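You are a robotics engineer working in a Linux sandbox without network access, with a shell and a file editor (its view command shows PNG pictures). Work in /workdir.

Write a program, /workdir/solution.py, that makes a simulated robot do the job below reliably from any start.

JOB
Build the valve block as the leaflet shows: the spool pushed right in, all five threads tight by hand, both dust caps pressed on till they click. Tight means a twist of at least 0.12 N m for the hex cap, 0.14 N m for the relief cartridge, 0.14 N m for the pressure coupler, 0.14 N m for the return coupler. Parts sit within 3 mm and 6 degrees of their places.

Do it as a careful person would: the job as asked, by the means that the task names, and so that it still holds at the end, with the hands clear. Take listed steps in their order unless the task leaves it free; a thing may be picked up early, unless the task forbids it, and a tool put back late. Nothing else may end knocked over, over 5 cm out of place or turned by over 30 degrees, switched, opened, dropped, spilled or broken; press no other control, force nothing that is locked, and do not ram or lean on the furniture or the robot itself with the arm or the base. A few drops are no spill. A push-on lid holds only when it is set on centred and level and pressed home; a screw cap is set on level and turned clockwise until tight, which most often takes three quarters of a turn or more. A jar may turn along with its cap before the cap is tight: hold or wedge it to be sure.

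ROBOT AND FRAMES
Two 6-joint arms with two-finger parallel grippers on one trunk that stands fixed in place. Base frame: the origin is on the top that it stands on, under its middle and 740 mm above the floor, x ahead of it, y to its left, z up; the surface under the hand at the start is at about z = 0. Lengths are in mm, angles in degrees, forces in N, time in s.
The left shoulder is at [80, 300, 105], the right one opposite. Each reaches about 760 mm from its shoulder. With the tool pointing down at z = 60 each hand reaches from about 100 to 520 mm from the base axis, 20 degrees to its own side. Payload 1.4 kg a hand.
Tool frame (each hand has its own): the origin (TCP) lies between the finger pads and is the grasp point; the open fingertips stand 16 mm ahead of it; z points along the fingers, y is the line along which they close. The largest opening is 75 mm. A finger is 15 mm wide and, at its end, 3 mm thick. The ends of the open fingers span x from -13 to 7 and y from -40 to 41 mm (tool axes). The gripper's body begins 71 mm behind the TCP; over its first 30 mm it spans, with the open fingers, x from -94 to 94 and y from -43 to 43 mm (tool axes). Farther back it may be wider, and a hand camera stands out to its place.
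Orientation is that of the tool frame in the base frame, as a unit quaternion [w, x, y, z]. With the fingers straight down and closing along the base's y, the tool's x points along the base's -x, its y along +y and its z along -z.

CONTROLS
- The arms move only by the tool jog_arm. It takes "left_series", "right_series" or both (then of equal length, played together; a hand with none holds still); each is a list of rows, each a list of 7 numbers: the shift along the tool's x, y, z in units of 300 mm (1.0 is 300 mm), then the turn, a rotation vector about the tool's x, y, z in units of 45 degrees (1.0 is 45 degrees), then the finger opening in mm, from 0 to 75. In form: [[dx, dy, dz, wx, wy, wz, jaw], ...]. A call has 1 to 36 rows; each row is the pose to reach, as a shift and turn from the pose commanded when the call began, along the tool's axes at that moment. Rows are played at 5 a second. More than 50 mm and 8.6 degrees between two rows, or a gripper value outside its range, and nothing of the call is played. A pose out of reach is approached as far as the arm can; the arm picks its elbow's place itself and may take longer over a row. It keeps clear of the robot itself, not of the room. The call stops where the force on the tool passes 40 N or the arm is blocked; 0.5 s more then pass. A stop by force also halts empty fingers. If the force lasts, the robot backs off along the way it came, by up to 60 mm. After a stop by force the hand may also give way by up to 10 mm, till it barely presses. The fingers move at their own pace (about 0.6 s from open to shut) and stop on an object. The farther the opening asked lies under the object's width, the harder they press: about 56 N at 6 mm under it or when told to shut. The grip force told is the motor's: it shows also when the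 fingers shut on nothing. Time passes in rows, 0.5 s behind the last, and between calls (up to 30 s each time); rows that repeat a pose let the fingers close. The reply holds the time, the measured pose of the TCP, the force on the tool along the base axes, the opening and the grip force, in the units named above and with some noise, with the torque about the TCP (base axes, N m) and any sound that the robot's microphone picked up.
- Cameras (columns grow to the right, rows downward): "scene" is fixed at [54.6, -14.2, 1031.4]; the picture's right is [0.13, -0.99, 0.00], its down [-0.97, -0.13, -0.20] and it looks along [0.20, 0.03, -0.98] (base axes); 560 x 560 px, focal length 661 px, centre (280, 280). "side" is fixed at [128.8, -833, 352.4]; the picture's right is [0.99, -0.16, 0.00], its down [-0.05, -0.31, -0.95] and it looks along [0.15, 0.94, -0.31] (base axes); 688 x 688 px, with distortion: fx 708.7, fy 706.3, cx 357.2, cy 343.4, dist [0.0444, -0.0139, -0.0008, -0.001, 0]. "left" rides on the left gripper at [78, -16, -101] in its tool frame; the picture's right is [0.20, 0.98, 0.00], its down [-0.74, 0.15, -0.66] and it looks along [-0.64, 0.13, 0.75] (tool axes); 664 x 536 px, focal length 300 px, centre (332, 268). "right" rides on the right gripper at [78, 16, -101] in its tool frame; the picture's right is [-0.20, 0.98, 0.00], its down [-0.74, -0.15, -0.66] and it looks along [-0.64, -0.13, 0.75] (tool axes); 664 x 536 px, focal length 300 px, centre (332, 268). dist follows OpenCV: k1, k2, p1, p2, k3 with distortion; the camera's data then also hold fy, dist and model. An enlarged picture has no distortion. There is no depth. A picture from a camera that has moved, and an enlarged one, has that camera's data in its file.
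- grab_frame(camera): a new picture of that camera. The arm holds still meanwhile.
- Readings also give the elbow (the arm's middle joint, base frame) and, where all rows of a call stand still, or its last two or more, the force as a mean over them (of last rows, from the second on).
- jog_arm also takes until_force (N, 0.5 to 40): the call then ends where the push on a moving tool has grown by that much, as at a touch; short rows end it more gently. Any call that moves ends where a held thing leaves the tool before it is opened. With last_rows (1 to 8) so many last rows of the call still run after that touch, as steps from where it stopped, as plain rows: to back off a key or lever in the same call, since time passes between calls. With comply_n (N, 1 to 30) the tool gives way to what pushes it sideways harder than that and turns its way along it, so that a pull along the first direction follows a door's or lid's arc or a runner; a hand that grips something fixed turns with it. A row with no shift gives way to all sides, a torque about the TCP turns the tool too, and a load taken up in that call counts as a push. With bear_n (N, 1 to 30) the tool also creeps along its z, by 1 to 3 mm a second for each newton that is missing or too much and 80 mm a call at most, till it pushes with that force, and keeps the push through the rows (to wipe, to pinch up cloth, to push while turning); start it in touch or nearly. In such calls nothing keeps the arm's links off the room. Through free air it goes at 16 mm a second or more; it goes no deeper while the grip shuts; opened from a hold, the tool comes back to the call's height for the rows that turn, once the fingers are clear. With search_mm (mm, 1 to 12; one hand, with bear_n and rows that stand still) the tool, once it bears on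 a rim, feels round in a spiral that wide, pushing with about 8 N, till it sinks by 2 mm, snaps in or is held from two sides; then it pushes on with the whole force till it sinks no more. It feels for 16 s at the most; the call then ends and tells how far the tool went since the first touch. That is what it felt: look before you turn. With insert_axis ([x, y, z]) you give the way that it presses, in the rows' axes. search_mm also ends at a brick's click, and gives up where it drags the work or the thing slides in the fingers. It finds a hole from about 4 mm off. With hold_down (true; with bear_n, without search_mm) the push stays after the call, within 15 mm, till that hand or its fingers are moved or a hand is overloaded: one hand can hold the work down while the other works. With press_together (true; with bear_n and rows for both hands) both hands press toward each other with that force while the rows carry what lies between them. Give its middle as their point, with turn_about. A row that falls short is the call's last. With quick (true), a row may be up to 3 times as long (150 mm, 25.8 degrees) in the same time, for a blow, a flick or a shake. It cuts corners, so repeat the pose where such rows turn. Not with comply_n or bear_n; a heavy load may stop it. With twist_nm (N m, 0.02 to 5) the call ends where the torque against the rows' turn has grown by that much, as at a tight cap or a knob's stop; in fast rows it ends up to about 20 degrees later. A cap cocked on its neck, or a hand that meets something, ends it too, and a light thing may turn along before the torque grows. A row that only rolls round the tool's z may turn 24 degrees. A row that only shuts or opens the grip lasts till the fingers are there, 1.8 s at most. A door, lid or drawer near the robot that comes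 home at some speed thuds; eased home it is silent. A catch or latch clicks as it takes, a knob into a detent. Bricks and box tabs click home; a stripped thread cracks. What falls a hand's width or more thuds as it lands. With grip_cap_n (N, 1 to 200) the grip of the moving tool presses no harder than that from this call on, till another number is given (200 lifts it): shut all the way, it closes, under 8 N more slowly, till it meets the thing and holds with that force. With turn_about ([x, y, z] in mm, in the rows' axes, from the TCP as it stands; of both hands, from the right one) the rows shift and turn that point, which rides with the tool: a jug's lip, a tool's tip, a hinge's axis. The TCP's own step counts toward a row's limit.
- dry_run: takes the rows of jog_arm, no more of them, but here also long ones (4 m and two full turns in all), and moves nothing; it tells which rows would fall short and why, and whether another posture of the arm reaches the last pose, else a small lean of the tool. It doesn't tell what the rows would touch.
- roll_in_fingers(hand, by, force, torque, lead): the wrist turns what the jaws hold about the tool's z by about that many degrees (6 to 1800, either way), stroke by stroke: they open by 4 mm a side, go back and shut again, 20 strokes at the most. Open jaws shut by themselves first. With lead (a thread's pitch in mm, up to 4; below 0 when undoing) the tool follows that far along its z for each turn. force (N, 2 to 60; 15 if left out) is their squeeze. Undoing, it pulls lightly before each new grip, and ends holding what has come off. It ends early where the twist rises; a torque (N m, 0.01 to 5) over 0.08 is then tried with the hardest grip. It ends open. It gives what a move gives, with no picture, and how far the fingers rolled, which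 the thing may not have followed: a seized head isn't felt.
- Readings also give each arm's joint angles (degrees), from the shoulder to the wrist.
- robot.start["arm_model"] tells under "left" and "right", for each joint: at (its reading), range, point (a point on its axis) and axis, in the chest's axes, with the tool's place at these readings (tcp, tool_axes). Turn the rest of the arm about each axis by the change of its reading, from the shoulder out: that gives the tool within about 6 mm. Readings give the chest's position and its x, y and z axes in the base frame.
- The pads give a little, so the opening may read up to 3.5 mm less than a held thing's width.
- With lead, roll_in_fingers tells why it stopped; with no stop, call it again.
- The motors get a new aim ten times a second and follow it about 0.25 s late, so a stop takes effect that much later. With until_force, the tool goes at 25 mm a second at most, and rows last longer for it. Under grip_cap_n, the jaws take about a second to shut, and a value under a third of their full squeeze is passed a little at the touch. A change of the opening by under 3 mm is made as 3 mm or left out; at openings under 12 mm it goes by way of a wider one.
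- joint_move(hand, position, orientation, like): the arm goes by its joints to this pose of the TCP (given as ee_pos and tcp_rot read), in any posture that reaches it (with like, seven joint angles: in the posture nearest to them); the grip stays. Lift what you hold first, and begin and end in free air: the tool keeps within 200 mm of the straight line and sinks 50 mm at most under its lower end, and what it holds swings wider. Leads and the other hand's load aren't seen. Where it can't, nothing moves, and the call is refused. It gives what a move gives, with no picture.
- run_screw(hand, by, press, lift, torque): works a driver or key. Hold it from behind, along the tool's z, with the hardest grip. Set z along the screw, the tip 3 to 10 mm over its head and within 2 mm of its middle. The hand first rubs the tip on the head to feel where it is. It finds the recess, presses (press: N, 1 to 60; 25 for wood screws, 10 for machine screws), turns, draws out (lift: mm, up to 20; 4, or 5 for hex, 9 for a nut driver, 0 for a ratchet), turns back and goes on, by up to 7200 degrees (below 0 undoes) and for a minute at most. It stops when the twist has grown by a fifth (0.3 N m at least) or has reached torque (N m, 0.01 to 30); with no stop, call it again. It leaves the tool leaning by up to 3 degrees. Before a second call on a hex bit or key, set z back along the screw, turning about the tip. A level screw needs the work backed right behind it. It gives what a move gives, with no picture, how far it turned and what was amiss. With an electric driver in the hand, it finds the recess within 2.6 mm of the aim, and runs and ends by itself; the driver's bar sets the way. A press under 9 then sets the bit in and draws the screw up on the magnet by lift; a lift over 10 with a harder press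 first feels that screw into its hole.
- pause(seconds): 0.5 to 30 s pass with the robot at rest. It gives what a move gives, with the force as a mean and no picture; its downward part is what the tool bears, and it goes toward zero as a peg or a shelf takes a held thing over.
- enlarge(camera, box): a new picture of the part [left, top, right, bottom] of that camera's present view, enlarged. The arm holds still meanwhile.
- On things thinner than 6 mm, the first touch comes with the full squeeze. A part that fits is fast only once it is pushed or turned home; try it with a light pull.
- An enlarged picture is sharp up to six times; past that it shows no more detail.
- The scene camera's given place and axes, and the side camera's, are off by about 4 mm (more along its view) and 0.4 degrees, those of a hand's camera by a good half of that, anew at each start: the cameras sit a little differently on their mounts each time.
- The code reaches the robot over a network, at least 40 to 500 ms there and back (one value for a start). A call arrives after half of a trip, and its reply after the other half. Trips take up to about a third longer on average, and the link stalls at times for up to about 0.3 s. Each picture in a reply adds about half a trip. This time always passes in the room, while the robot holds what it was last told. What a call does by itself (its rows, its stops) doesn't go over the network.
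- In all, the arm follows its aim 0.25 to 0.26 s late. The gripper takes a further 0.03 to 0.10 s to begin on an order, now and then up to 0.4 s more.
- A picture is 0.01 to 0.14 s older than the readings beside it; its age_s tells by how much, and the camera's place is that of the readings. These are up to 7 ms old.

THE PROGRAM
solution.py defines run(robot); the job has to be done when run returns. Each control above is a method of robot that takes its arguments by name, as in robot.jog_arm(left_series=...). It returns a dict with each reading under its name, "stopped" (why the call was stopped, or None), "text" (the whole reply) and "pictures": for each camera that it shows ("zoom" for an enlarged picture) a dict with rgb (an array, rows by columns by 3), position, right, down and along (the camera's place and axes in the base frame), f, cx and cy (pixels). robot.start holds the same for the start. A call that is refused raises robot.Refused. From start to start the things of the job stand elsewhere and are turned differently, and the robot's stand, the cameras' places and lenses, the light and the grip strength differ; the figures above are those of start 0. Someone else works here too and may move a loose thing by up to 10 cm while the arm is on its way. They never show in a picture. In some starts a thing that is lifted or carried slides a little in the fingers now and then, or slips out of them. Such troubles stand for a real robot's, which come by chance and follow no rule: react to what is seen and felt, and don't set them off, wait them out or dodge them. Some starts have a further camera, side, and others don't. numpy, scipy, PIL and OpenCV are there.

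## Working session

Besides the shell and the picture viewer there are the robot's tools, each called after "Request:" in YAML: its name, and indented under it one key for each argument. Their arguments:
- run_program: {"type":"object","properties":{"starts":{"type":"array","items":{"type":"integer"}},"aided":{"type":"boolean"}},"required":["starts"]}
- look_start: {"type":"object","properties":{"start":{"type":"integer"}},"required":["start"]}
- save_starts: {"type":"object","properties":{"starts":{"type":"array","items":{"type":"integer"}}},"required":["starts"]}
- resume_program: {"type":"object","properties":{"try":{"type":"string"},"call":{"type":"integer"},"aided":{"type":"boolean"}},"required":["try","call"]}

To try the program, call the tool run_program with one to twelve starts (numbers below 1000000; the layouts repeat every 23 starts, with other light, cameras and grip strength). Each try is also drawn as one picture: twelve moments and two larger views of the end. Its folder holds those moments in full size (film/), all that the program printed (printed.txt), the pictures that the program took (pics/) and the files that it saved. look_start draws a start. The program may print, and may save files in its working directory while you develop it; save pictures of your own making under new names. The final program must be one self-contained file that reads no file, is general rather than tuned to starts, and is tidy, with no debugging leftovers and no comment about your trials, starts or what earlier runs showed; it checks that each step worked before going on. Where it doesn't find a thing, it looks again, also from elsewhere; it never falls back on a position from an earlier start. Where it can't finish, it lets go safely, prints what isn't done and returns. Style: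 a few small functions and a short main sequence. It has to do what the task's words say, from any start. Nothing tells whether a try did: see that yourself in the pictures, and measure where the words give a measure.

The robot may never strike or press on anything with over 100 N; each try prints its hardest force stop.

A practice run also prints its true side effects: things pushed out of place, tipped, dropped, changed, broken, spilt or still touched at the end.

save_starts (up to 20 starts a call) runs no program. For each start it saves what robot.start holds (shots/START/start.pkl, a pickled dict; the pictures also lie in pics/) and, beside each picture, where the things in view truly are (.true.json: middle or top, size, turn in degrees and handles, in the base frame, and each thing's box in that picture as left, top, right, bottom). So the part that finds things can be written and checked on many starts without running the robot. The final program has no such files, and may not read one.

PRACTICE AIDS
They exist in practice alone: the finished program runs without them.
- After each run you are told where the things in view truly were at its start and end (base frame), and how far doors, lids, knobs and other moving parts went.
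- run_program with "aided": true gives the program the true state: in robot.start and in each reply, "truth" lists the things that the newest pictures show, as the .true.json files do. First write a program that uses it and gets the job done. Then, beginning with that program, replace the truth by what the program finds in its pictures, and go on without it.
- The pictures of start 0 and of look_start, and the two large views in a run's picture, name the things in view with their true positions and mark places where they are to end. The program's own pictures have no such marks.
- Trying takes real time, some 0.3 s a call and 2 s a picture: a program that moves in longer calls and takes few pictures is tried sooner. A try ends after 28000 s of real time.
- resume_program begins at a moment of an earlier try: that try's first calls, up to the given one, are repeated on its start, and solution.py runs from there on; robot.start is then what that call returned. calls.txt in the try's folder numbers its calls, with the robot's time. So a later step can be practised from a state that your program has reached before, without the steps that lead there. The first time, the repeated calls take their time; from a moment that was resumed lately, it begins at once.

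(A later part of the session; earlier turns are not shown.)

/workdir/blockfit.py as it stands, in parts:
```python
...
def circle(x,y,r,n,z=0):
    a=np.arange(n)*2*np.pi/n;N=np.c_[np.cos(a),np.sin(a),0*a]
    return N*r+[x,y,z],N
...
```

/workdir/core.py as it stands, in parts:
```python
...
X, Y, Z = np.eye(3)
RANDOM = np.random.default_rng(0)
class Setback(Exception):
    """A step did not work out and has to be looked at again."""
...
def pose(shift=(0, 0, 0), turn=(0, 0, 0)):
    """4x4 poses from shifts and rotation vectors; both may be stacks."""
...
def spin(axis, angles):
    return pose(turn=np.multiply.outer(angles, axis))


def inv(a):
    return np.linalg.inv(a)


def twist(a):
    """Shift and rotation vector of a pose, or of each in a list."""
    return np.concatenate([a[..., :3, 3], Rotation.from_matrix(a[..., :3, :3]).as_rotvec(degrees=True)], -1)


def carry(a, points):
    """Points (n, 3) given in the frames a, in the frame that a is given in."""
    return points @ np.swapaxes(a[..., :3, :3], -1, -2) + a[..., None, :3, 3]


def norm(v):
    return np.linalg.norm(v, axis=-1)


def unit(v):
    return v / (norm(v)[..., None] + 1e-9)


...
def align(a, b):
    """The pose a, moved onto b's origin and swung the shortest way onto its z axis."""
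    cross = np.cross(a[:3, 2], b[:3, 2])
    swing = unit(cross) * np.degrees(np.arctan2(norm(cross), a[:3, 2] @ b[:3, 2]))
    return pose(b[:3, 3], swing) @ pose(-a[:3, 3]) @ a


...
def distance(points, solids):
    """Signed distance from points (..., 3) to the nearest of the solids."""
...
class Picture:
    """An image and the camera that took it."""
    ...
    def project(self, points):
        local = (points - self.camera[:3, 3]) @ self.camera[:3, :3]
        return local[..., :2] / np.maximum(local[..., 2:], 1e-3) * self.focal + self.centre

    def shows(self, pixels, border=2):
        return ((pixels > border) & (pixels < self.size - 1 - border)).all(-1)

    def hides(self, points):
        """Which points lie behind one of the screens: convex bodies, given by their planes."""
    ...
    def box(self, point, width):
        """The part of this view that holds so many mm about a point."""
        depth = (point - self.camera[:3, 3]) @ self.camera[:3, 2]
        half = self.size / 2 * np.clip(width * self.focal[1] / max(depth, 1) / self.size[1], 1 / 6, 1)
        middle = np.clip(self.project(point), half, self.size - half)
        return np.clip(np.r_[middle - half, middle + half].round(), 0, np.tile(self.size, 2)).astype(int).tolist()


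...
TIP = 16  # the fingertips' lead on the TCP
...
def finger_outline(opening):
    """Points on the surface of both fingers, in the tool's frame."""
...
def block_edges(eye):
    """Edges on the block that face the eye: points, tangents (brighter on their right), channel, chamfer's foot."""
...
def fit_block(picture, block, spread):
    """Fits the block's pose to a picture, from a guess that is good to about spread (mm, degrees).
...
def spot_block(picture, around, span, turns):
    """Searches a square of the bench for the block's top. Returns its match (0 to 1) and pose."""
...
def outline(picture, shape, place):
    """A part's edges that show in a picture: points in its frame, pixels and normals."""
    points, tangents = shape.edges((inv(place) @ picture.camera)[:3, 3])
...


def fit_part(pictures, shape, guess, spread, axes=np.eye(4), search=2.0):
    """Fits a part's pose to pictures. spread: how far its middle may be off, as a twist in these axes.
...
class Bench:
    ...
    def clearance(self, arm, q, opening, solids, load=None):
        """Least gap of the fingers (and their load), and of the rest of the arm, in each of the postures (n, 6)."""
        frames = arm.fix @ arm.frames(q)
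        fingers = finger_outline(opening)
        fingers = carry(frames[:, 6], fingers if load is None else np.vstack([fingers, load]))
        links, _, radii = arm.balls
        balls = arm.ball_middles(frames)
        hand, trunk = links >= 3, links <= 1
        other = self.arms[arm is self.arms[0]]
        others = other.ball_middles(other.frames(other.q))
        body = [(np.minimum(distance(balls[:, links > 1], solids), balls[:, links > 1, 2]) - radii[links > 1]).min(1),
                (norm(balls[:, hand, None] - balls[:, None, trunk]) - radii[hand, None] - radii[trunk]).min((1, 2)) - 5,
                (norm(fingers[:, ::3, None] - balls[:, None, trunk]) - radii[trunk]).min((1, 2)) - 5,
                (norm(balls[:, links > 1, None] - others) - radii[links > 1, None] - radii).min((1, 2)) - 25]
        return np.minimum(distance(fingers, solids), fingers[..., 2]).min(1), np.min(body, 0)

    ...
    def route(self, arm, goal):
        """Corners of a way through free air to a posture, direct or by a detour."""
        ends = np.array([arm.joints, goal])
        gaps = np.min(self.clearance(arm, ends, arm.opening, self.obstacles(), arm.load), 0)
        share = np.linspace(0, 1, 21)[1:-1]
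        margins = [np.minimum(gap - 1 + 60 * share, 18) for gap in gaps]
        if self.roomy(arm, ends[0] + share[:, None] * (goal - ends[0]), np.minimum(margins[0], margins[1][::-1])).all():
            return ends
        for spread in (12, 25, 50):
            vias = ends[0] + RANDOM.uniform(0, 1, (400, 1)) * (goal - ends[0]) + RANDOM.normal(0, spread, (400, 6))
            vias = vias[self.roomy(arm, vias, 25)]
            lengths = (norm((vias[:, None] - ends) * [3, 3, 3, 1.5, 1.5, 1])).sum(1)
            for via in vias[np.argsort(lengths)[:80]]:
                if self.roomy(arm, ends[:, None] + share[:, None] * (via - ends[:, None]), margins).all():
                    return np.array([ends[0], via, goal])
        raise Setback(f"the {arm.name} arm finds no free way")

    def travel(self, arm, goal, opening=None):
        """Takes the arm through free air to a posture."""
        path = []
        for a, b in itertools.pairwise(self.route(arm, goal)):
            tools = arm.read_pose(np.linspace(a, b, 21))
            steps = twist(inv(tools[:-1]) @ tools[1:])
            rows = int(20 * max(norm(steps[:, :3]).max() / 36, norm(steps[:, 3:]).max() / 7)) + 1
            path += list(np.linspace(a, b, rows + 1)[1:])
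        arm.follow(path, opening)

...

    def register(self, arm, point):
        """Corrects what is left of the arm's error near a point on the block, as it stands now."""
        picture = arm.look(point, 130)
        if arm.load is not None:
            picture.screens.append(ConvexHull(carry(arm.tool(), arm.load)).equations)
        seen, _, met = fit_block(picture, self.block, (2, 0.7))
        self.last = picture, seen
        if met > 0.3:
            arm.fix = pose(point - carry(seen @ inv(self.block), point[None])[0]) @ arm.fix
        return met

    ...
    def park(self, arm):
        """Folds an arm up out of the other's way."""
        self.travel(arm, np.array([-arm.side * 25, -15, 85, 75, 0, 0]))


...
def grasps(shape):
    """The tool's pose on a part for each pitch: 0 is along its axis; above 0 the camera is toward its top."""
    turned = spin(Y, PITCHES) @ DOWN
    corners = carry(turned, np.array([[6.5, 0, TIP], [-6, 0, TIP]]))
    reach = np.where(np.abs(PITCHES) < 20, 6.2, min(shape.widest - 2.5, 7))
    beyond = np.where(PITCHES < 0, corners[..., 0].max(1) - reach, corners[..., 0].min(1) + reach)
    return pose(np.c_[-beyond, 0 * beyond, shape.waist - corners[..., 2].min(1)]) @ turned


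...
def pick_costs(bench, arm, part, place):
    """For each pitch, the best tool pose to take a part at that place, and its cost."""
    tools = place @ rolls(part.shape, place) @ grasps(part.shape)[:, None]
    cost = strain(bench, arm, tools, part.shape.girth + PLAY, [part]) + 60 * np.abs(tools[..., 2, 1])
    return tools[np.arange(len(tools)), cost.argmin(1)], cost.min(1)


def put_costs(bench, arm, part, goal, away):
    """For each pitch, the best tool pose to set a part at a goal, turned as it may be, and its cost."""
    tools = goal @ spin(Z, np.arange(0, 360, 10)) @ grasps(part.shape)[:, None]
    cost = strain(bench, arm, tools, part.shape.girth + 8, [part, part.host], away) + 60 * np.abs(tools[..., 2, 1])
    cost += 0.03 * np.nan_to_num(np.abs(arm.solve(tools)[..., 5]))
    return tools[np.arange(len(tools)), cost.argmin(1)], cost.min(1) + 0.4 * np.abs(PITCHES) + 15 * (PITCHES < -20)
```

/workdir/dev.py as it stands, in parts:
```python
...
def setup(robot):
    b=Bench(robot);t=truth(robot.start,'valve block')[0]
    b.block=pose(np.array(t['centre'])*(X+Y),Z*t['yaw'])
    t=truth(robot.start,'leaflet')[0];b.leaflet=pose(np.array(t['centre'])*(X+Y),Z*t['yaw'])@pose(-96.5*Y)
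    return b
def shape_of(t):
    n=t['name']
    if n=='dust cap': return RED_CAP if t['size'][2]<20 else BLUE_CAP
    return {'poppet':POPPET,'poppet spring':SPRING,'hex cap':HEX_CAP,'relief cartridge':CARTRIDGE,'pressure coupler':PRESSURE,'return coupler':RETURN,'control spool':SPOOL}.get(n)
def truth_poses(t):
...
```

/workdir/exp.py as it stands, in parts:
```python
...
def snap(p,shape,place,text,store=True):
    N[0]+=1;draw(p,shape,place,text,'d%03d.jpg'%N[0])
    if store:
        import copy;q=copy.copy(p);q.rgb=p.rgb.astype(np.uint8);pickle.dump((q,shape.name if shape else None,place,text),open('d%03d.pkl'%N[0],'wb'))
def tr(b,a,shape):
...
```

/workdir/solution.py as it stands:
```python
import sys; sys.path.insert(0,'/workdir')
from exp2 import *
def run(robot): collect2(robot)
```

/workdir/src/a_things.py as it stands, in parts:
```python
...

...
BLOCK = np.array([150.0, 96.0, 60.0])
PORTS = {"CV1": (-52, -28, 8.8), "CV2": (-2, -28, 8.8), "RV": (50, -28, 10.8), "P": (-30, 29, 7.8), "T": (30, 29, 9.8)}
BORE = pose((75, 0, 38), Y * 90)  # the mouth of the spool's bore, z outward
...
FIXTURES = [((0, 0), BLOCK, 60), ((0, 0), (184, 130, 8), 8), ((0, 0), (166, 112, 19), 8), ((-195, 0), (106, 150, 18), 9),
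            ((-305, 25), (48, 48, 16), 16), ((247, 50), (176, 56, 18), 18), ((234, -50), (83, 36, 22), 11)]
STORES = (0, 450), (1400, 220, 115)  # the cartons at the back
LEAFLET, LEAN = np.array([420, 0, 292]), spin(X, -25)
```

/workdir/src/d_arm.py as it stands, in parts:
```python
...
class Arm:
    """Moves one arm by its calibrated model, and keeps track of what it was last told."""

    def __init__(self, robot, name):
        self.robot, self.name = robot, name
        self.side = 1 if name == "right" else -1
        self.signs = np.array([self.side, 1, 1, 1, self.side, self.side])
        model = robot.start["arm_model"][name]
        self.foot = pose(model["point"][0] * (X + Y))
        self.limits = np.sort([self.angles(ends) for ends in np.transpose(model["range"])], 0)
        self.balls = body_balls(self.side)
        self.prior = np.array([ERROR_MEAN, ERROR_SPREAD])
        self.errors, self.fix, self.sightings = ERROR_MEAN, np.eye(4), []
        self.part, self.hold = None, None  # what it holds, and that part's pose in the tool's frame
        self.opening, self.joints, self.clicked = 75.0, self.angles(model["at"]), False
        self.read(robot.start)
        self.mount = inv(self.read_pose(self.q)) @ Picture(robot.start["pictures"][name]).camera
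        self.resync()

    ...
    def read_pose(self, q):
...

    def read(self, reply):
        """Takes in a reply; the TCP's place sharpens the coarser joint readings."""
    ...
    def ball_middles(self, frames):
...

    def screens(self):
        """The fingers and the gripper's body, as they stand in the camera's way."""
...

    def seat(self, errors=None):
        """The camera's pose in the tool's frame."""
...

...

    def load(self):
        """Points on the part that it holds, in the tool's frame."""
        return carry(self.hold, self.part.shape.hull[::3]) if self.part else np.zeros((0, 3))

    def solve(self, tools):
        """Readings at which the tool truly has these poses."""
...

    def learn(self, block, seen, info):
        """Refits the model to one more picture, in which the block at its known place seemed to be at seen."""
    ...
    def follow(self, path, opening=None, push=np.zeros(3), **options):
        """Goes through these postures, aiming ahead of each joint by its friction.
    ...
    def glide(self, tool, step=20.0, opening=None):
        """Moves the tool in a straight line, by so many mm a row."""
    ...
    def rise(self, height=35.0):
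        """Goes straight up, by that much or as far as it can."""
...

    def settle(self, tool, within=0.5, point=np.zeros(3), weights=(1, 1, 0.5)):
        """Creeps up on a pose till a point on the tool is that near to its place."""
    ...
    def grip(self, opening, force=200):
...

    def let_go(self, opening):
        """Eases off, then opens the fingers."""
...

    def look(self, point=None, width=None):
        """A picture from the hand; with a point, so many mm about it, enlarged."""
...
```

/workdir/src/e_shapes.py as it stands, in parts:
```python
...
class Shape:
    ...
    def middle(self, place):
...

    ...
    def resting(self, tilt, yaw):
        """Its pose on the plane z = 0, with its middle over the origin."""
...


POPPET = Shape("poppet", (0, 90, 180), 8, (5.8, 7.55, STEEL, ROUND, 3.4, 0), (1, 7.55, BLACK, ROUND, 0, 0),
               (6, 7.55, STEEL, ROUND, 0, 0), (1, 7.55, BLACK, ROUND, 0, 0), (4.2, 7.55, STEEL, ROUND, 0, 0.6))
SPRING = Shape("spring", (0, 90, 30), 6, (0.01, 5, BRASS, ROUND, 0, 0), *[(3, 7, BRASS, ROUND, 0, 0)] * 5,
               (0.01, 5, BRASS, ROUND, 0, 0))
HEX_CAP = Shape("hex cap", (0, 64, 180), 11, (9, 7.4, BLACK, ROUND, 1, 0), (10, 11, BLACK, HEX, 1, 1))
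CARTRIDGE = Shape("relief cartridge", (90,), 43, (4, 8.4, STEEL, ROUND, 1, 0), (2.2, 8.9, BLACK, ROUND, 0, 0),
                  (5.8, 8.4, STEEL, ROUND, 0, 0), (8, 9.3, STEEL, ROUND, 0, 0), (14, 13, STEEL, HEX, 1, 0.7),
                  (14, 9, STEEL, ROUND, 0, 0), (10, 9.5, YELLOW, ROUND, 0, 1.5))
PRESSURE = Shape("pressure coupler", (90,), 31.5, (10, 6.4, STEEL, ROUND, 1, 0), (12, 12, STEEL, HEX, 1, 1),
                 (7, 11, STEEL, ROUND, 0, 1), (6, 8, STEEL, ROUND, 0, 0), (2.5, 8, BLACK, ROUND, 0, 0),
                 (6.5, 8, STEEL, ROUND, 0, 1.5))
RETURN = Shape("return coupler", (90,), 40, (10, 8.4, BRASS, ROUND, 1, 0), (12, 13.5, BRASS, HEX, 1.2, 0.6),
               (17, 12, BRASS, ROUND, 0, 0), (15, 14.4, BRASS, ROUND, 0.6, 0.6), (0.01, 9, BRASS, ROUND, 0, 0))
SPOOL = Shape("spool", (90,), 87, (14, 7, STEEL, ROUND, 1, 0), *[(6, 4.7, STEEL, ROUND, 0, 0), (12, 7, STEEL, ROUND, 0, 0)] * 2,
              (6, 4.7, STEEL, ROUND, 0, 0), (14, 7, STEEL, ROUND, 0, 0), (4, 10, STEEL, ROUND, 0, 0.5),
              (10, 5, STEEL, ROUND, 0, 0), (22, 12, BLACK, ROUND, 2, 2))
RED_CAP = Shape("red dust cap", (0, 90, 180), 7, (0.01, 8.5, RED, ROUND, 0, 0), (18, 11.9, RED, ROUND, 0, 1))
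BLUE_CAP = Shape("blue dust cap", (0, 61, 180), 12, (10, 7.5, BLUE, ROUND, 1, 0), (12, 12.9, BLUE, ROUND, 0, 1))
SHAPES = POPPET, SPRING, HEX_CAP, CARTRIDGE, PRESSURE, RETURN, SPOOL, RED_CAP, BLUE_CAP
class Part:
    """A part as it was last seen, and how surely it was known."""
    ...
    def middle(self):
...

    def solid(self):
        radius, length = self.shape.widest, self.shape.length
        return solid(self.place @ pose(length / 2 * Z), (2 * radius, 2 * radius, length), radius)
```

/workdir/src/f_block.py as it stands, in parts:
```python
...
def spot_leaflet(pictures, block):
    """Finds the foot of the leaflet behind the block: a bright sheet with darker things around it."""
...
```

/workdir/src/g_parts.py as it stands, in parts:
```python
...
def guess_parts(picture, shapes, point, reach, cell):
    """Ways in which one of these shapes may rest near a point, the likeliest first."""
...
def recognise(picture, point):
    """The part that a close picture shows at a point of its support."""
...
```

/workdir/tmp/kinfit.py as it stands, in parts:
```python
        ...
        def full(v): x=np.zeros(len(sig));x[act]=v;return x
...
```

```bash
cd /workdir && cat > src/h_bench.py <<'E'
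# ---------------------------------------------------------------- the bench: what is where, and ways round it

DOWN = spin(Y, 180)
PARKED = np.array([0.0, -35, 75, 85, 0, 0])
MAST = [solid(pose((0, 0, 35)), (90, 90, 70), 45), solid(pose((0, 0, 60), Y * -18) @ pose(Z * 250), (64, 64, 500), 32)]


class Bench:
    """What is known of the bench, and the arms' ways over it. One arm is out at a time."""

    def __init__(self, robot):
        self.robot = robot
        self.arms = [Arm(robot, "left"), Arm(robot, "right")]
        self.block, self.station, self.parts = None, MAST, []

    def furnish(self, leaflet, width):
        """Notes what stands about the block."""
        self.station = MAST + [solid(self.block @ pose((*middle, size[2] / 2)), size) for middle, size, _ in FIXTURES + [STORES]]
        self.station.append(solid(leaflet @ LEAN @ pose((0, 50, 150)), (width, 130, 340)))

    def level(self, point):
        """The height at which a part rests there."""
        local = np.abs(carry(inv(self.block), point[None])[0, :2] - [middle for middle, _, _ in FIXTURES])
        return max([0] + [level for off, (_, size, level) in zip(local, FIXTURES) if (2 * off < size[:2]).all()])

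    def obstacles(self, without=()):
        without = [*without, *(arm.part for arm in self.arms)]
        return self.station + [part.solid() for part in self.parts if part not in without]

    def other(self, arm):
        return self.arms[arm is self.arms[0]]

    def clearance(self, arm, q, opening, solids, load=np.zeros((0, 3))):
        """Least gap of the fingers (and their load), and of the rest of the arm, in each of the postures (n, 6)."""
        frames = arm.frames(q)
        fingers = carry(frames[:, 6], np.vstack([finger_outline(opening), load]))
        links, _, radii = arm.balls
        balls, others = arm.ball_middles(frames), self.other(arm).ball_middles(self.other(arm).frames(PARKED))
        hand, trunk = links >= 3, links <= 1
        body = [(np.minimum(distance(balls[:, ~trunk], solids), balls[:, ~trunk, 2]) - radii[~trunk]).min(1),
                (norm(balls[:, hand, None] - balls[:, None, trunk]) - radii[hand, None] - radii[trunk]).min((1, 2)) - 5,
                (norm(fingers[:, ::3, None] - balls[:, None, trunk]) - radii[trunk]).min((1, 2)) - 5,
                (norm(balls[:, ~trunk, None] - others) - radii[~trunk, None] - radii).min((1, 2)) - 25]
        return np.minimum(distance(fingers, solids), fingers[..., 2]).min(1), np.min(body, 0)

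    def gaps(self, arm, q):
        """How far the arm keeps from everything in the postures (..., 6); negative where it can't take them."""
        gaps, able = np.full(q.shape[:-1], -99.0), arm.leeway(q) > 0
        if able.any():
            gaps[able] = np.min(self.clearance(arm, q[able], arm.width, self.obstacles(), arm.load()), 0)
        return gaps

    def route(self, arm, goal):
        """Corners of a way through free air to a posture, direct or by a detour."""
        ends, share = np.array([np.clip(arm.joints, *(arm.limits + [[0.1], [-0.1]])), goal]), np.linspace(0, 1, 21)[1:-1, None]
        margins = np.minimum(self.gaps(arm, ends) - 1 + 60 * share, 18).T
        if (self.gaps(arm, ends[0] + share * (goal - ends[0])) > np.minimum(margins[0], margins[1, ::-1])).all():
            return ends
        for spread in (12, 25, 50, 50):
            vias = ends[0] + RANDOM.uniform(0, 1, (400, 1)) * (goal - ends[0]) + RANDOM.normal(0, spread, (400, 6))
            vias = vias[self.gaps(arm, vias) > 25]
            lengths = norm((vias[:, None] - ends) * [3, 3, 3, 1.5, 1.5, 1]).sum(1)
            for via in vias[np.argsort(lengths)[:80]]:
                if (self.gaps(arm, ends[:, None] + share * (via - ends[:, None])) > margins).all():
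                    return np.array([ends[0], via, goal])
        raise Setback(f"the {arm.name} arm finds no free way")

    def travel(self, arm, goal, opening=None):
        """Takes the arm through free air to a posture."""
        if goal is not PARKED:
            self.park(self.other(arm))
        if arm.leeway(goal) < 0:
            raise Setback(f"the {arm.name} arm doesn't reach there")
        path, arm.fix = [], np.eye(4)
        for a, b in itertools.pairwise(self.route(arm, goal)):
            tools = arm.read_pose(np.linspace(a, b, 21))
            steps = twist(inv(tools[:-1]) @ tools[1:])
            rows = int(20 * max(norm(steps[:, :3]).max() / 36, norm(steps[:, 3:]).max() / 7)) + 1
            path += list(np.linspace(a, b, rows + 1)[1:])
        arm.follow(path, opening)

    def park(self, arm):
        """Folds an arm up out of the other's way."""
        if np.abs(arm.q - PARKED).max() > 5:
            self.travel(arm, PARKED)

    def in_sight(self, eyes, points):
        """Which lines of sight pass the station and the arms' feet."""
        rays = points[..., None, :] + np.geomspace(12, 300, 16)[:, None] * unit(eyes - points)[..., None, :]
        return distance(rays, self.station + [solid(arm.foot, (100, 100, 320), 50) for arm in self.arms]).min(-1) > 2

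    def viewpoints(self, arm, point, near, far, count=2000):
        """Free postures whose camera sees a point from that far, past the fingers; and the camera's places."""
        azimuth, tilt, roll = RANDOM.uniform((0, 0, 0), (360, 60, 360), (count, 3)).T
        tools = spin(Z, azimuth) @ spin(Y, tilt) @ spin(Z, roll) @ DOWN
        sights = (tools @ arm.seat())[:, :3, :3] @ unit(np.array([0, -0.42, 1]))
        eyes = point - sights * RANDOM.uniform(near, far, (count, 1))
        tools[:, :3, 3] = eyes - tools[:, :3, :3] @ arm.seat()[:3, 3]
        q = arm.solve(tools)
        keep = (arm.leeway(q) > 4) & (sights[:, 2] < -0.45)
        keep[keep] = self.gaps(arm, q[keep]) > (20 if arm.sightings else 45)
        return q[keep], eyes[keep]

    def view(self, point, near, far, way=-Z):
        """Takes a hand to where it sees a point, as nearly along a way as it can. Returns its arm."""
        options = []
        for arm in self.arms:
            q, eyes = self.viewpoints(arm, point, near, far)
            cost = 0.3 * np.abs(q - arm.q).max(1) + 0.1 * norm(point - arm.foot[:3, 3]) - 0.15 * norm(point - eyes)
            cost -= 300 * (unit(point - eyes) @ way + self.in_sight(eyes, point))
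            options += zip(cost, itertools.repeat(arm), q)
        if not options:
            raise Setback("no hand can look there")
        _, arm, q = min(options, key=lambda option: option[0])
        self.travel(arm, q)
        return arm

    def calibrate(self, arm, views=8):
        """Improves the arm's model by looking at the block from postures that differ as much as they can."""
        tried, top = [arm.q], self.block[:3, 3] + BLOCK * Z
        for _ in range(views + 5):
            q, _ = self.viewpoints(arm, top, 170, 330)
            if len(arm.sightings) >= views or not len(q):
                break
            novelty = norm((q[:, None] - np.array(tried)) * [1.5, 1.5, 1.5, 1.3, 1.3, 0.7]).min(1)
            tried.append(q[np.argmax(np.minimum(novelty, 90) - 0.3 * np.abs(q - arm.q).max(1))])
            with contextlib.suppress(Setback):
                self.travel(arm, tried[-1])
                picture, seen = arm.look(top, 190), self.block
                if len(arm.sightings) < 4:
                    seen = fit_block(picture, spot_block(picture, seen, 140, range(-8, 9, 4))[1], (8, 4))[0]
                seen, info, met = fit_block(picture, seen, (2, 2))
                log("  calibrate", arm.name, round(met, 2), twist(inv(self.block @ pose(BLOCK * Z)) @ seen @ pose(BLOCK * Z))) #dbg
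                if met > 0.6:
                    arm.learn(self.block, seen, info)

    def register(self, arm, point):
        """Corrects what is left of the arm's error near a point on the block, as it stands now."""
        picture = arm.look(point, 170)
        if arm.part:
            picture.screens.append(ConvexHull(carry(arm.tool() @ arm.hold, arm.part.shape.hull)).equations)
        seen, _, met = fit_block(picture, self.block, (2, 0.7))
        if met > 0.3:
            arm.fix = pose(point - carry(seen @ inv(self.block), point[None])[0]) @ arm.fix
        snap_block(picture, seen, met); log("  register", round(met, 2), point - carry(seen @ inv(self.block), point[None])[0]) #dbg


# ---------------------------------------------------------------- finding things

LIKELY, SURE = 0.2, 0.36  # scores of a recognised part


def find_block(bench):
    """Looks for the block with the fixed cameras, then with the hands."""
    fixed = [(name, None) for name in ("scene", "side") if name in bench.robot.start["pictures"]]
    hands = [(arm.name, np.array([arm.side * yaw, -5, 85, 85, 0, 0])) for yaw in (45, 10, 70) for arm in bench.arms]
    for name, posture in fixed + hands:
        if posture is not None:
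            bench.travel(bench.arms[name == "right"], posture)
        picture = Picture(bench.robot.grab_frame(camera=name)["pictures"][name])
        score, block = spot_block(picture, pose(300 * X), 500, range(0, 360, 6))
        if score > 0.35:
            picture = Picture(bench.robot.enlarge(camera=name, box=picture.box(block[:3, 3] + BLOCK * Z, 220))["pictures"]["zoom"])
            block = fit_block(picture, spot_block(picture, block, 120, range(-6, 7, 2))[1], (10, 3))[0]
            block, _, met = fit_block(picture, block, (5, 2))
            snap_block(picture, block, met); log("block", name, round(score, 2), round(met, 2), twist(block)) #dbg
            if met > 0.6:
                return align(block, pose(carry(block, BLOCK * Z[None])[0] * (X + Y)))
    raise Setback("the valve block is nowhere to be seen")


def find_station(bench):
    """Finds the block, calibrates the arms on it, and finds the leaflet, which gets a wide berth till then."""
    for arm in bench.arms:
        bench.park(arm)
    bench.block = find_block(bench)
    bench.furnish(bench.block @ pose(140 * Y), 720)
    for arm in bench.arms:
        bench.calibrate(arm)
    pictures = []
    for x in (-1, 1):
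        point, way = carry(bench.block, np.array([[60 * x, 110, 70], [x, 3, -2.5]]))
        pictures.append(bench.view(point, 200, 420, unit(way - bench.block[:3, 3])).look())
    bench.furnish(spot_leaflet(pictures, bench.block), 460)
    snap_leaflet(pictures, bench) #dbg


def inspect(bench, arm, middle, width):
    """Takes a close picture of a point, and notes the part there unless a better known one takes up that room."""
    picture = arm.look(middle, width)
    sight = middle - picture.camera[:3, 3]
    part = recognise(picture, middle + sight * (bench.level(middle) + 10 - middle[2]) / sight[2] - 10 * Z)
    snap(picture, part.shape, part.place, "%s %.2f" % (part.shape.name, part.score)) #dbg
    rivals = [other for other in bench.parts if other.overlaps(part)]
    if part.score > LIKELY and not any(other.fitted or other.score > part.score for other in rivals):
        bench.parts = [other for other in bench.parts if other not in rivals] + [part]
        return part


def survey(bench, wanted, around):
    """Searches the bench outward from a point, till loose parts of the wanted shapes are known."""
    spots = np.array(list(itertools.product(np.arange(-60, 900, 45), np.arange(-800, 800, 45), [0]))) + RANDOM.uniform(0, 45) * (X + Y)
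    spots = np.array([spot + bench.level(spot) * Z for spot in spots if min(norm(spot - arm.foot[:3, 3]) for arm in bench.arms) < 780])
    spots = spots[bench.in_sight(spots + 100 * Z, spots + 10 * Z)]
    while len(spots):
        far = norm((spots - around) @ bench.block[:3, :3] * (1, 1.6, 0))
        known = [part.shape for part in bench.parts if not part.fitted and part.score > (SURE if far.min() < 450 else LIKELY)]
        if not collections.Counter(wanted) - collections.Counter(known):
            return
        first, done = spots[far.argmin()], far == far.min()
        for point in spots[norm(spots - first) < 130].mean(0), first:
            with contextlib.suppress(Setback):
                done |= scan(bench, point + 10 * Z, spots, first)
                break
        log("survey", first, done.sum(), len(spots), len(known)) #dbg
        spots = spots[~done]


def scan(bench, point, spots, first):
    """Looks for parts about a point. Tells which of the spots it has seen."""
    arm = bench.view(point, 150, 380)
    picture = arm.look(point, 280)
    snap(picture, None, None, "tile") #dbg
    eye, middles = picture.camera[:3, 3], spots + 10 * Z
    seen = picture.shows(picture.project(middles), 45) & ~picture.hides(middles) & (unit(eye - middles)[:, 2] > 0.55)
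    seen &= bench.in_sight(eye, middles)
    guesses = [guess_parts(picture, SHAPES, spot, 26, 1.5)[0] for spot in spots[seen]]
    tried = []
    for guess in sorted(guesses, key=lambda part: -part.score):
        if guess.score > 0.15 and not any(other.overlaps(guess) for other in tried + [part for part in bench.parts if part.score > SURE]):
            log("   guess", guess.shape.name, round(guess.score, 2), guess.middle()) #dbg
            tried.append(inspect(bench, arm, guess.middle(), max(90, guess.shape.length + 25)) or guess)
    return seen


E
python3 - <<'E'
def sub(path,a,b):
    s=open(path).read();assert s.count(a)==1,(path,a,s.count(a));open(path,'w').write(s.replace(a,b))
sub('/workdir/src/a_things.py','STORES = (0, 450), (1400, 220, 115)  #','STORES = (0, 450), (1400, 220, 115), None  #')
sub('/workdir/src/e_shapes.py','''(2 * radius, 2 * radius, length), radius)
''','''(2 * radius, 2 * radius, length), radius)

    def overlaps(self, other):
        """Whether, seen from above, the middle of one lies on the other."""
        return any(distance(a.middle() * (X + Y) + b.middle() * Z, [b.solid()]) < 4 for a, b in ((self, other), (other, self)))
''')
E
cat > src/i_plan.py <<'E'
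# ---------------------------------------------------------------- choosing grasps

PITCHES = np.array([0, *(side * p for p in (15, 30, 40, 45, 50, 55, 60, 70, 80, 90, 120, 135) for side in (1, -1))])
LIFT = pose(35 * Z)
PLAY = 12  # the fingers come at a part this much wider than it is


def grasps(shape):
    """The tool's pose on a part for each pitch: 0 is along its axis; above 0 the camera is toward its top."""
    turned = spin(Y, PITCHES) @ DOWN
    corners = carry(turned, np.array([[6.5, 0, TIP], [-6, 0, TIP]]))
    reach = np.where(np.abs(PITCHES) < 20, 6.2, min(shape.widest - 2.5, 7))
    beyond = np.where(PITCHES < 0, corners[..., 0].max(1) - reach, corners[..., 0].min(1) + reach)
    height = np.where(np.abs(PITCHES) > 90, shape.length - 3 - corners[..., 2].max(1), shape.waist - corners[..., 2].min(1))
    return pose(np.c_[-beyond, 0 * beyond, height]) @ turned


def strain(bench, arm, tools, opening, without, away=LIFT):
    """How awkward these poses of the tool, and the way out of them, are; infinite where they can't be had."""
    flat = tools.reshape(-1, 4, 4)
    q = arm.solve(np.array([flat, away @ flat]))
    leeway = arm.leeway(q).min(0)
    cost, able = np.full(len(flat), np.inf), (leeway > 3) & (flat[:, 2, 2] < 0.1) & (np.abs(flat[:, 2, 1]) < 0.7)
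    if able.any():
        gaps = bench.clearance(arm, q[:, able].reshape(-1, 6), opening, bench.obstacles(without))
        fingers, body = np.reshape(gaps, (2, 2, -1)).min(1)
        tight = 6 * np.maximum(5 - fingers, 0) + 1.5 * np.maximum(20 - body, 0) + np.maximum(15 - leeway[able], 0)
        awkward = tight + 60 * np.abs(flat[able, 2, 1]) + 0.03 * np.abs(q[0, able, 5])
        cost[able] = np.where((fingers > 0.8) & (body > 5), awkward, np.inf)
    return cost.reshape(tools.shape[:-2])


def cheapest(tools, costs):
    return tools[np.arange(len(tools)), costs.argmin(1)], costs.min(1)


def pick_costs(bench, arm, part, place):
    """For each pitch, the best tool pose to take a part at that place, and its cost."""
    level = np.degrees(np.arctan2(place[2, 1], place[2, 0]))
    rolls = np.arange(0, 360, 60) if part.shape.flats else level + np.arange(0, 360, 15)
    tools = place @ spin(Z, rolls) @ grasps(part.shape)[:, None]
    return cheapest(tools, strain(bench, arm, tools, part.shape.girth + PLAY, [part]))


def put_costs(bench, arm, part, goal, away):
    """For each pitch, the best tool pose to set a part at a goal, turned as it may be, and its cost."""
    tools = goal @ spin(Z, np.arange(0, 360, 10)) @ grasps(part.shape)[:, None]
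    host = [other for other in bench.parts if other.fitted and other.overlaps(Part(part.shape, goal, 1))]
    tools, costs = cheapest(tools, strain(bench, arm, tools, part.shape.girth + 8, [part, *host], away))
    return tools, np.where(np.abs(PITCHES) > 90, np.inf, costs + 0.4 * np.abs(PITCHES) + 15 * (PITCHES < -20))


Move = collections.namedtuple("Move", "cost arm take put")


def best_move(bench, takes, puts):
    """Of the picks and the puts of both arms, the pair with the same pitch that costs least."""
    moves = [Move(a + b, arm, take, put) for arm, picks, sets in zip(bench.arms, takes, puts) for take, a, put, b in zip(*picks, *sets)]
    return min(moves, key=lambda move: move.cost)


def free_places(bench, part, tilts, count):
    """Poses in which a part could be laid down on the bare bench, out of the spool's way."""
    spots = carry(bench.block, RANDOM.uniform((-400, -260, 0), (400, 200, 0), (30 * count, 3)))
    solids = bench.obstacles([part]) + [solid(bench.block @ BORE, (60, 60, 260))] + [solid(arm.foot, (130, 240, 100)) for arm in bench.arms]
    spots = spots[(distance(spots + 5 * Z, solids) > part.shape.length / 2 + 25) & (spots[:, 0] > 80)]
    return [pose(spot + 0.5 * Z) @ part.shape.resting(RANDOM.choice(tilts), RANDOM.uniform(0, 360)) for spot in spots[:count]]


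def plan_move(bench, part, goal, away):
    """How to take a part to a goal, or else to a place from which that goes better. Tells which of the two it is."""
    takes = [pick_costs(bench, arm, part, part.place) for arm in bench.arms]
    puts = [put_costs(bench, arm, part, goal, away) for arm in bench.arms]
    best, direct = best_move(bench, takes, puts), True
    log("  direct", best.arm.name, best.cost) #dbg
    for count in (60, 150):
        if best.cost > (65 if direct else 1e3):
            for place in free_places(bench, part, [tilt for tilt in part.shape.rests if tilt in (0, 61, 64, 90)], count):
                stops = [pick_costs(bench, arm, part, place) for arm in bench.arms]
                move = best_move(bench, takes, stops)
                move = move._replace(cost=0.5 * move.cost + min(best_move(bench, stops, puts).cost, 500) + 20)
                if move.cost < best.cost:
                    best, direct = move, False
    if best.cost == np.inf:
        raise Setback(f"neither hand can take the {part.shape.name} to its place")
    return best, direct


def plan_strokes(bench, part, seat):
    """The arm, its grasp on a part that is to be screwed down to a seat, and how far it can turn it in a stroke."""
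    options = []
    for arm in bench.arms:
        for pitch, grasp in zip(PITCHES[:7], grasps(part.shape)):
            tools = spin(Z, -10.0 * np.arange(54)) @ grasp
            costs = strain(bench, arm, seat @ tools, 2 * part.shape.widest + 8, [part], pose(18 * Z))
            costs[1:][np.abs(np.diff(arm.solve(seat @ tools), axis=0)).max(1) > 25] = np.inf
            pace = 6 if part.shape.flats else 2
            for first, n in itertools.product(range(0, 36, pace), range(pace, 19, pace)):
                cost = costs[first:first + n + 1].max() + 2 * abs(pitch) + 500 / n
                options.append((cost, arm, tools[first], 10 * n))
    cost, arm, grasp, span = min(options, key=lambda option: option[0])
    if cost == np.inf:
        raise Setback(f"neither hand can turn the {part.shape.name}")
    log("  strokes", arm.name, round(cost), np.degrees(np.arccos(-grasp[2, 2])).round(), span) #dbg
    return arm, grasp, span


E
cat > src/j_job.py <<'E'
# ---------------------------------------------------------------- the job

DROP, SCREW, PUSH, CLICK = range(4)
PITCH = 1.5  # of the threads
TWIST = 0.25  # N m: well over what any of the threads needs


class Step:
    """A part goes into a mouth (z outward): by entry while it is held, and by seat in the end."""

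    def __init__(self, shape, port, kind, entry, seat, height=0):
        self.shape, self.kind, self.entry, self.seat = shape, kind, entry, seat
        self.name = f"{shape.name} at {port}"
        self.local = pose((*PORTS[port][:2], BLOCK[2] + height)) if port in PORTS else BORE
        self.force = {DROP: 5, SCREW: 4, PUSH: 12, CLICK: 24}[kind]


STEPS = [Step(POPPET, "CV1", DROP, 6, 42), Step(POPPET, "CV2", DROP, 6, 42),
         Step(SPRING, "CV1", DROP, 4, 23.5), Step(SPRING, "CV2", DROP, 4, 23.5),
         Step(HEX_CAP, "CV1", SCREW, 2, 8), Step(HEX_CAP, "CV2", SCREW, 2, 8),
         Step(CARTRIDGE, "RV", SCREW, 14, 20), Step(SPOOL, "the side bore", PUSH, 70, 70),
         Step(PRESSURE, "P", SCREW, 4, 10), Step(RETURN, "T", SCREW, 4, 10),
         Step(RED_CAP, "P", CLICK, 15, 15, 34), Step(BLUE_CAP, "T", CLICK, 10, 10, 44)]


def offset(mouth, place):
    """How deep a part is in a mouth, how far off its axis, and by how many degrees it is askew."""
    local = inv(mouth) @ place
    return -local[2, 3], norm(local[:2, 3]), np.degrees(np.arccos(min(local[2, 2], 1)))


def look_at(bench, arm, shape, place):
    """A close picture of a part, of which the block may hide some."""
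    picture = arm.look(shape.middle(place), 1.2 * shape.length + 25)
    corners = np.array(list(itertools.product((-0.5, 0.5), (-0.5, 0.5), (0, 0.98)))) * BLOCK
    picture.screens.append(ConvexHull(carry(bench.block, corners)).equations)
    return picture


def choose(bench, shape):
    """A loose part of this shape, looked at afresh; it is searched for where it is gone."""
    around = bench.block[:3, 3]
    for _ in range(6):
        loose = [part for part in bench.parts if part.shape is shape and not part.fitted]
        if not loose:
            survey(bench, [shape], around)
            continue
        part = max(loose, key=lambda part: part.score)
        bench.parts.remove(part)
        around = part.middle()
        part = inspect(bench, bench.view(around, 150, 220), around, max(75, shape.length + 25))
        if part and part.shape is shape:
            return part
    raise Setback(f"no {shape.name} is to be found")


def check_hold(bench, arm):
    """Looks how the held part sits in the fingers."""
    shape, guess = arm.part.shape, arm.tool() @ arm.hold
    picture = look_at(bench, arm, shape, guess)
    place, met = fit_part(picture, shape, guess, (2.5, 1, 2.5, 1.5, 5, 1.5), arm.tool(), wide=True)
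    snap(picture, shape, place, "hand %.2f" % met); log("  in hand", round(met, 2), (shape.middle(place) - shape.middle(guess)) @ arm.tool()[:3, :3], round(offset(guess, place)[2], 1), arm.width) #dbg
    if met < 0.25 or not arm.holds():
        raise Setback(f"the {shape.name} isn't in the fingers as it should be")
    arm.hold = inv(arm.tool()) @ align(guess, place)


def take(bench, arm, part, tool, away=LIFT):
    """Comes down on a part, looking at it once more on the way, and grips it."""
    shape = part.shape
    bench.travel(arm, arm.solve(away @ tool), shape.girth + PLAY)
    picture = look_at(bench, arm, shape, part.place)
    place, met = fit_part(picture, shape, part.place, (2.5, 2.5, 1.5, 1.5, 1.5, 3), wide=True)
    snap(picture, shape, place, "pre %.2f" % met); log("  pre", round(met, 2), shape.middle(place) - part.middle()) #dbg
    part.score = LIKELY
    if met < 0.3:
        raise Setback(f"the {shape.name} isn't where it was")
    tool, part.place = align(part.place, place) @ inv(part.place) @ tool, align(part.place, place)
    arm.glide(tool, 8)
    arm.settle(tool, 1)
    arm.hold = inv(arm.tool()) @ part.place
    arm.grip(0, 30)
    arm.part = part
    log("  grip", arm.width, shape.girth) #dbg
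    if not arm.holds():
        raise Setback(f"the fingers missed the {shape.name}")


def release(arm):
    """Lets go of a part where it is and lifts the hand off it."""
    part = arm.part
    part.place = arm.tool() @ arm.hold
    arm.let_go(part.shape.girth + 8)
    arm.rise()


def lay_down(bench, arm, tool):
    """Sets the held part on the bench, with the tool about in that pose."""
    bench.travel(arm, arm.solve(LIFT @ tool))
    check_hold(bench, arm)
    tool = pose((0.3 - carry(tool @ arm.hold, arm.part.shape.hull)[:, 2].min()) * Z) @ tool
    arm.glide(pose(4 * Z) @ tool, 8)
    arm.glide(tool, 1.5)
    release(arm)


def feed(arm, step, mouth):
    """Feeds the held part into a mouth; where it stalls, the hand pushes harder and feels round in circles."""
    out, level = mouth[:3, 2], align(arm.tool() @ arm.hold, mouth) @ inv(arm.hold)
    depth = offset(mouth, arm.tool() @ arm.hold)[0]
    if depth < 1:
        above, depth = pose(2.5 * out) @ level, -2.5
        arm.glide(above, 4)
        arm.settle(above, 0.7, arm.hold[:3, 3], 1 - 0.7 * np.abs(out))
        log("   above", twist(inv(mouth) @ align(mouth, arm.tool() @ arm.hold))[:5]) #dbg
    force, stride, sway, arm.clicked = 0, 4, 0, False
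    while force <= step.force and not arm.clicked and (step.kind != DROP or depth < step.entry):
        share = np.linspace(0, 1, 17 if sway else 7)[1:, None]
        circles = sway * np.sin(np.pi * share) ** 0.5 * carry(spin(Z, 720 * share[:, 0]), X[None])[:, 0] @ mouth[:3, :3].T
        sink = depth + stride * np.minimum(share * (4 if sway else 1), 1)
        arm.follow(arm.solve(pose(circles - sink * out) @ level), push=-force * out)
        gain = offset(mouth, arm.tool() @ arm.hold)[0] - depth
        log("   feed F", force, "stride", round(stride, 1), "sway", sway, twist(inv(mouth) @ align(mouth, arm.tool() @ arm.hold))[:5], arm.reply[arm.name + "_force"]) #dbg
        depth += gain
        stride = max(min(1.5 * gain, 10, step.entry + 1 - depth), 1.5)
        if gain < 1 or depth > step.entry:
            force += 1 if force < 4 and depth < 4 else 2 if force < 8 else 4
            sway = min(sway + 1.5, 4.5) if depth < min(2, step.entry - 1) else 1.5 * (depth < step.entry - 1)
        else:
            sway = 0


def set_in(bench, arm, step, mouth):
    """Feeds the held part in, and lets go once it is seen to be in."""
    for attempt in range(4):
        bench.register(arm, step.local[:3, 3] @ bench.block[:3, :3].T + bench.block[:3, 3])
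        check_hold(bench, arm)
        depth, off, _ = offset(mouth, arm.tool() @ arm.hold)
        log("  set_in", round(depth, 1), round(off, 1)) #dbg
        if attempt and (arm.clicked or off < 2.5 and depth > (step.entry - 2 if attempt < 3 else 2)):
            return release(arm)
        feed(arm, step, mouth)
    raise Setback(f"the {step.name} doesn't go in")


def bring(bench, step, mouth):
    """Fetches a part, by way of a better place if need be, and sets it in."""
    out = mouth[:3, 2]
    goal, hover = mouth @ pose(-step.entry * Z), pose((step.entry + 8) * out)
    for _ in range(4):
        part = choose(bench, step.shape)
        move, direct = plan_move(bench, part, goal, pose(15 * Z) @ hover)
        log("  move", move.arm.name, round(move.cost), direct, "pitch", np.degrees(np.arccos(-move.take[:3, 2] @ part.place[:3, 2])).round()) #dbg
        take(bench, move.arm, part, move.take)
        move.arm.rise()
        check_hold(bench, move.arm)
        if direct:
            bench.travel(move.arm, move.arm.solve(pose(15 * Z) @ hover @ move.put))
            move.arm.glide(hover @ move.put, 6)
            return set_in(bench, move.arm, step, mouth)
        lay_down(bench, move.arm, move.put)


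def push_on(bench, step, mouth, part):
    """Takes hold of a part that stands in its mouth, and feeds it further."""
    options = [pick_costs(bench, arm, part, part.place) for arm in bench.arms]
    move = best_move(bench, options, [(tools, 0.4 * np.abs(PITCHES)) for tools, _ in options])
    if move.cost == np.inf:
        raise Setback(f"neither hand can take hold of the {step.name}")
    take(bench, move.arm, part, move.take)
    set_in(bench, move.arm, step, mouth)


def screw(bench, step, mouth, part):
    """Turns a part down stroke by stroke. Tells whether it has taken the full twist."""
    frame, depth = align(part.place, mouth), min(offset(mouth, part.place)[0], step.seat)
    arm, grasp, span = plan_strokes(bench, part, frame @ pose(-step.seat * Z))
    opening = 2 * step.shape.widest + 8

    def tools(angles, press=0.0):
        return frame @ pose(-(depth + press) * Z) @ spin(Z, -np.array(angles, float)) @ grasp

    def angle():
        return span / 2 - twist(inv(frame) @ arm.tool() @ inv(spin(Z, -span / 2) @ grasp))[5]

    def turn(to, pace=7.4, press=0.0, **options):
        angles = np.linspace(angle(), to, int(abs(to - angle()) / pace) + 2)[1:]
        return arm.follow(arm.solve(tools(angles, press)), **options)

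    bench.travel(arm, arm.solve(tools(0, -12)), opening)
    bench.register(arm, mouth[:3, 3])
    arm.glide(tools(0), 6)
    arm.settle(tools(0), 1)
    tight = False
    for _ in range(int((step.seat - depth) / PITCH * 360 / span) + 5):
        arm.grip(0, 20)
        width = arm.width #dbg
        if not step.shape.girth - 4 < arm.width < opening - 4:
            break
        stopped = turn(span, press=1.7, twist_nm=0.06)
        depth = min(depth + PITCH * angle() / 360, step.seat)
        log("   stroke", round(angle()), round(depth, 1), width, arm.width, stopped, (inv(tools(angle())) @ arm.tool())[:3, 3]) #dbg
        if stopped:
            if angle() > span - 25:
                arm.let_go(opening)
                turn(angle() - 60 if step.shape.flats else 0)
            arm.grip(0, 200)
            before = angle() #dbg
            tight = turn(angle() + 25, 1, twist_nm=TWIST)
            log("   tighten", round(before, 1), round(angle(), 1), tight, arm.width, arm.reply[arm.name + "_ft_torque"]) #dbg
        if tight:
            break
        arm.let_go(opening)
        turn(0)
    arm.let_go(opening)
    arm.rise()
    return tight


def look_in(bench, step, mouth):
    """The part as it stands in its mouth, or None."""
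    shape = step.shape
    way = bench.block[:3, :3] @ ((-0.3, 0.2, -0.93) if step.local is BORE else (0, 0.6, -0.8))
    arm = bench.view(shape.middle(mouth @ pose(-step.entry / 2 * Z)), 150, 220, way)
    bench.register(arm, mouth[:3, 3])
    picture = look_at(bench, arm, shape, mouth @ pose(-step.entry * Z))
    deepest = step.entry if step.kind == DROP else step.seat
    fits = [fit_part(picture, shape, mouth @ pose(-depth * Z), (1, 1, 3, 3, 3, 10), mouth, wide=True)
            for depth in np.linspace(deepest, 0, 2 + int(deepest / 12))]
    place, met = max(fits, key=lambda fit: fit[1])
    snap(picture, shape, place, "port %.2f" % met); log("  look_in", [round(float(f[1]), 2) for f in fits], np.array(offset(mouth, place)), truth_at(bench, arm, shape)) #dbg
    if step.kind == DROP: #dbg
        snap(bench.view(mouth[:3, 3], 150, 220).look(mouth[:3, 3], 45), None, None, "down " + step.name) #dbg
        return Part(shape, mouth @ pose(-step.seat * Z), 1) #dbg
    if met > 0.3 and offset(mouth, place)[1] < 4:
        return Part(shape, place, 1)


def recover(bench):
    """Frees the hands after a setback; a part that is still held is laid on the bench if that can be done."""
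    for arm in bench.arms:
        with contextlib.suppress(Setback, bench.robot.Refused):
            if arm.holds() and distance(carry(arm.tool(), arm.load()), bench.station).min() > -2:
                arm.rise()
                tools = np.array(free_places(bench, arm.part, arm.part.shape.rests, 300)) @ spin(Z, np.arange(0, 360, 30))[:, None] @ inv(arm.hold)
                costs = strain(bench, arm, tools, arm.part.shape.girth + 8, [])
                lay_down(bench, arm, tools.reshape(-1, 4, 4)[costs.argmin()])
        with contextlib.suppress(Setback, bench.robot.Refused):
            if arm.part:
                release(arm)
            elif np.abs(arm.q - PARKED).max() > 5:
                arm.let_go(max(arm.width, 35))
                arm.rise()


def build(bench, step):
    """Does one step, going by what it sees in the mouth after each go."""
    mouth, part = bench.block @ step.local, None
    for _ in range(10):
        tight = False
        try:
            if part is None:
                bring(bench, step, mouth)
            elif step.kind == SCREW:
                tight = screw(bench, step, mouth, part)
            else:
                push_on(bench, step, mouth, part)
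        except (Setback, bench.robot.Refused) as trouble:
            print(f"{step.name}: {trouble}")
            log("!! setback", trouble) #dbg
            recover(bench)
        part = look_in(bench, step, mouth)
        if part:
            bench.parts = [other for other in bench.parts if other.fitted or not other.overlaps(part)] + [part]
            if offset(mouth, part.place)[0] > step.seat - 1.5 and (tight or step.kind != SCREW):
                part.fitted = True
                return
    raise Setback(f"the {step.name} could not be fitted")


def run(robot):
    bench, todo = Bench(robot), list(STEPS)
    dev_start(bench) #dbg
    try:
        find_station(bench)
        survey(bench, [step.shape for step in todo], bench.block[:3, 3])
        dev_inventory(bench) #dbg
        while todo:
            log("==", todo[0].name) #dbg
            build(bench, todo[0])
            todo.pop(0)
    except (Setback, robot.Refused) as trouble:
        print(f"Giving up: {trouble}. Not done: {', '.join(step.name for step in todo)}.")
        log("!! giving up", trouble) #dbg
        recover(bench)
    for arm in bench.arms:
        with contextlib.suppress(Setback, robot.Refused):
            bench.park(arm)
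    log("end") #dbg
E
python3 - <<'E'
def sub(path,a,b):
    s=open(path).read();assert s.count(a)==1,(path,a,s.count(a));open(path,'w').write(s.replace(a,b))
sub('/workdir/src/d_arm.py','''    def load(self):''','''    def holds(self):
        """Whether the fingers stand as far apart as they do on its part."""
        return self.part is not None and -4 < self.width - self.part.shape.girth < 6

    def load(self):''')
E
cat > src/z_dev.py <<'E'


# ---- development only
import time, pickle, copy, resource
np.set_printoptions(precision=1,suppress=True,linewidth=220)
T0=time.time();N=[0];DEV={}
def log(*a):
    with open('log.txt','a') as f: print('%.0f/%.0f'%(time.time()-T0,time.process_time()),*a,file=f)
def draw(p,shape=None,place=None,text='',points=None):
    im=(255*(p.rgb/255)**.75).astype(np.uint8)[:,:,::-1].copy()
    if shape is not None: points=carry(place,outline(p,shape,place)[0])
    if points is not None:
        for u in p.project(points).clip(-999,2000): cv2.circle(im,tuple((u*16).round().astype(int)),20,(255,0,255),-1,cv2.LINE_AA,4)
    cv2.putText(im,text,(5,im.shape[0]-10),0,.9,(0,255,255),2)
    return im
def snap(p,shape,place,text,points=None):
    N[0]+=1;cv2.imwrite('d%03d.jpg'%N[0],draw(p,shape,place,'%d %s'%(N[0],text),points));log('     #%d'%N[0],text)
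    q=copy.copy(p);q.rgb=cv2.imencode('.jpg',p.rgb.astype(np.uint8),[1,97])[1];pickle.dump((q.__dict__,shape.name if shape else None,place,text,DEV['b'].block),open('d%03d.pkl'%N[0],'wb'))
def snap_block(p,seen,met):
    pts=carry(seen,block_edges((inv(seen)@p.camera)[:3,3])[0]);snap(p,None,seen,'block %.2f'%met,pts[~p.hides(pts)])
def snap_leaflet(pictures,bench):
    f=inv(bench.station[-1][0])@pose((0,-50,-150));t=np.linspace(0,1,40)[:,None]
    pts=carry(f,np.vstack([(t*X-X/2)*LEAFLET,(t*X-X/2+Z)*LEAFLET,(t*Z-X/2)*LEAFLET,(t*Z+X/2)*LEAFLET]))
    for p in pictures: snap(p,None,f,'leaflet',pts)
def shape_of(t):
    n=t['name']
    if n=='dust cap': return RED_CAP if t['size'][2]<20 else BLUE_CAP
    return {'poppet':POPPET,'poppet spring':SPRING,'hex cap':HEX_CAP,'relief cartridge':CARTRIDGE,'pressure coupler':PRESSURE,'return coupler':RETURN,'control spool':SPOOL}.get(n)
def dev_start(bench):
    DEV['b']=bench;tr=[t for t in bench.robot.start.get('truth',[]) if t['name']=='valve block']
    if tr: DEV['block']=pose(np.array(tr[0]['centre'])*(X+Y),Z*tr[0]['yaw']);log('true block',twist(DEV['block']))
def truth_at(bench,arm,shape):
    if 'block' not in DEV: return ''
    r=bench.robot.grab_frame(camera=arm.name)
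    return [(carry(inv(DEV['block']),np.array([t['centre']]))[0].round().astype(int).tolist(),t['tilt']) for t in r['truth'] if shape_of(t) is shape]
def dev_inventory(bench):
    tr=bench.robot.start.get('truth',[])
    for p in bench.parts:
        m=carry(inv(bench.block),p.middle()[None])[0];e=[m-carry(inv(DEV['block']),np.array([t['centre']]))[0] for t in tr if shape_of(t) is p.shape] if 'block' in DEV else []
        log('  part',p.shape.name,round(p.score,2),m,round(offset(np.eye(4),p.place)[2]),min(e,key=norm) if e else '')
    log('memory',resource.getrusage(resource.RUSAGE_SELF).ru_maxrss//1024)
E
cat > build.py <<'E'
import sys,glob
parts=sorted(glob.glob('/workdir/src/*.py'))
dev=''.join(open(p).read() for p in parts)
open('/workdir/core.py','w').write(dev)
final=''.join(l for p in parts if 'z_dev' not in p for l in open(p) if not l.rstrip().endswith('#dbg'))
open('/workdir/final.py','w').write(final)
if len(sys.argv)>1: open('/workdir/solution.py','w').write(final if sys.argv[1]=='final' else dev)
E
python3 build.py dev && python3 -c "
import core
print([ (s.name,round(s.weight,2)) for s in core.SHAPES])" && python3 -m pyflakes final.py; wc final.py
```

```text
[('poppet', np.float64(0.19)), ('spring', np.float64(0.14)), ('hex cap', np.float64(0.32)), ('relief cartridge', np.float64(1.12)), ('pressure coupler', np.float64(0.73)), ('return coupler', np.float64(1.6)), ('spool', np.float64(1.27)), ('red dust cap', 0), ('blue dust cap', 0)]
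 1418  9729 73992 final.py
python3.13: No module named pyflakes
```

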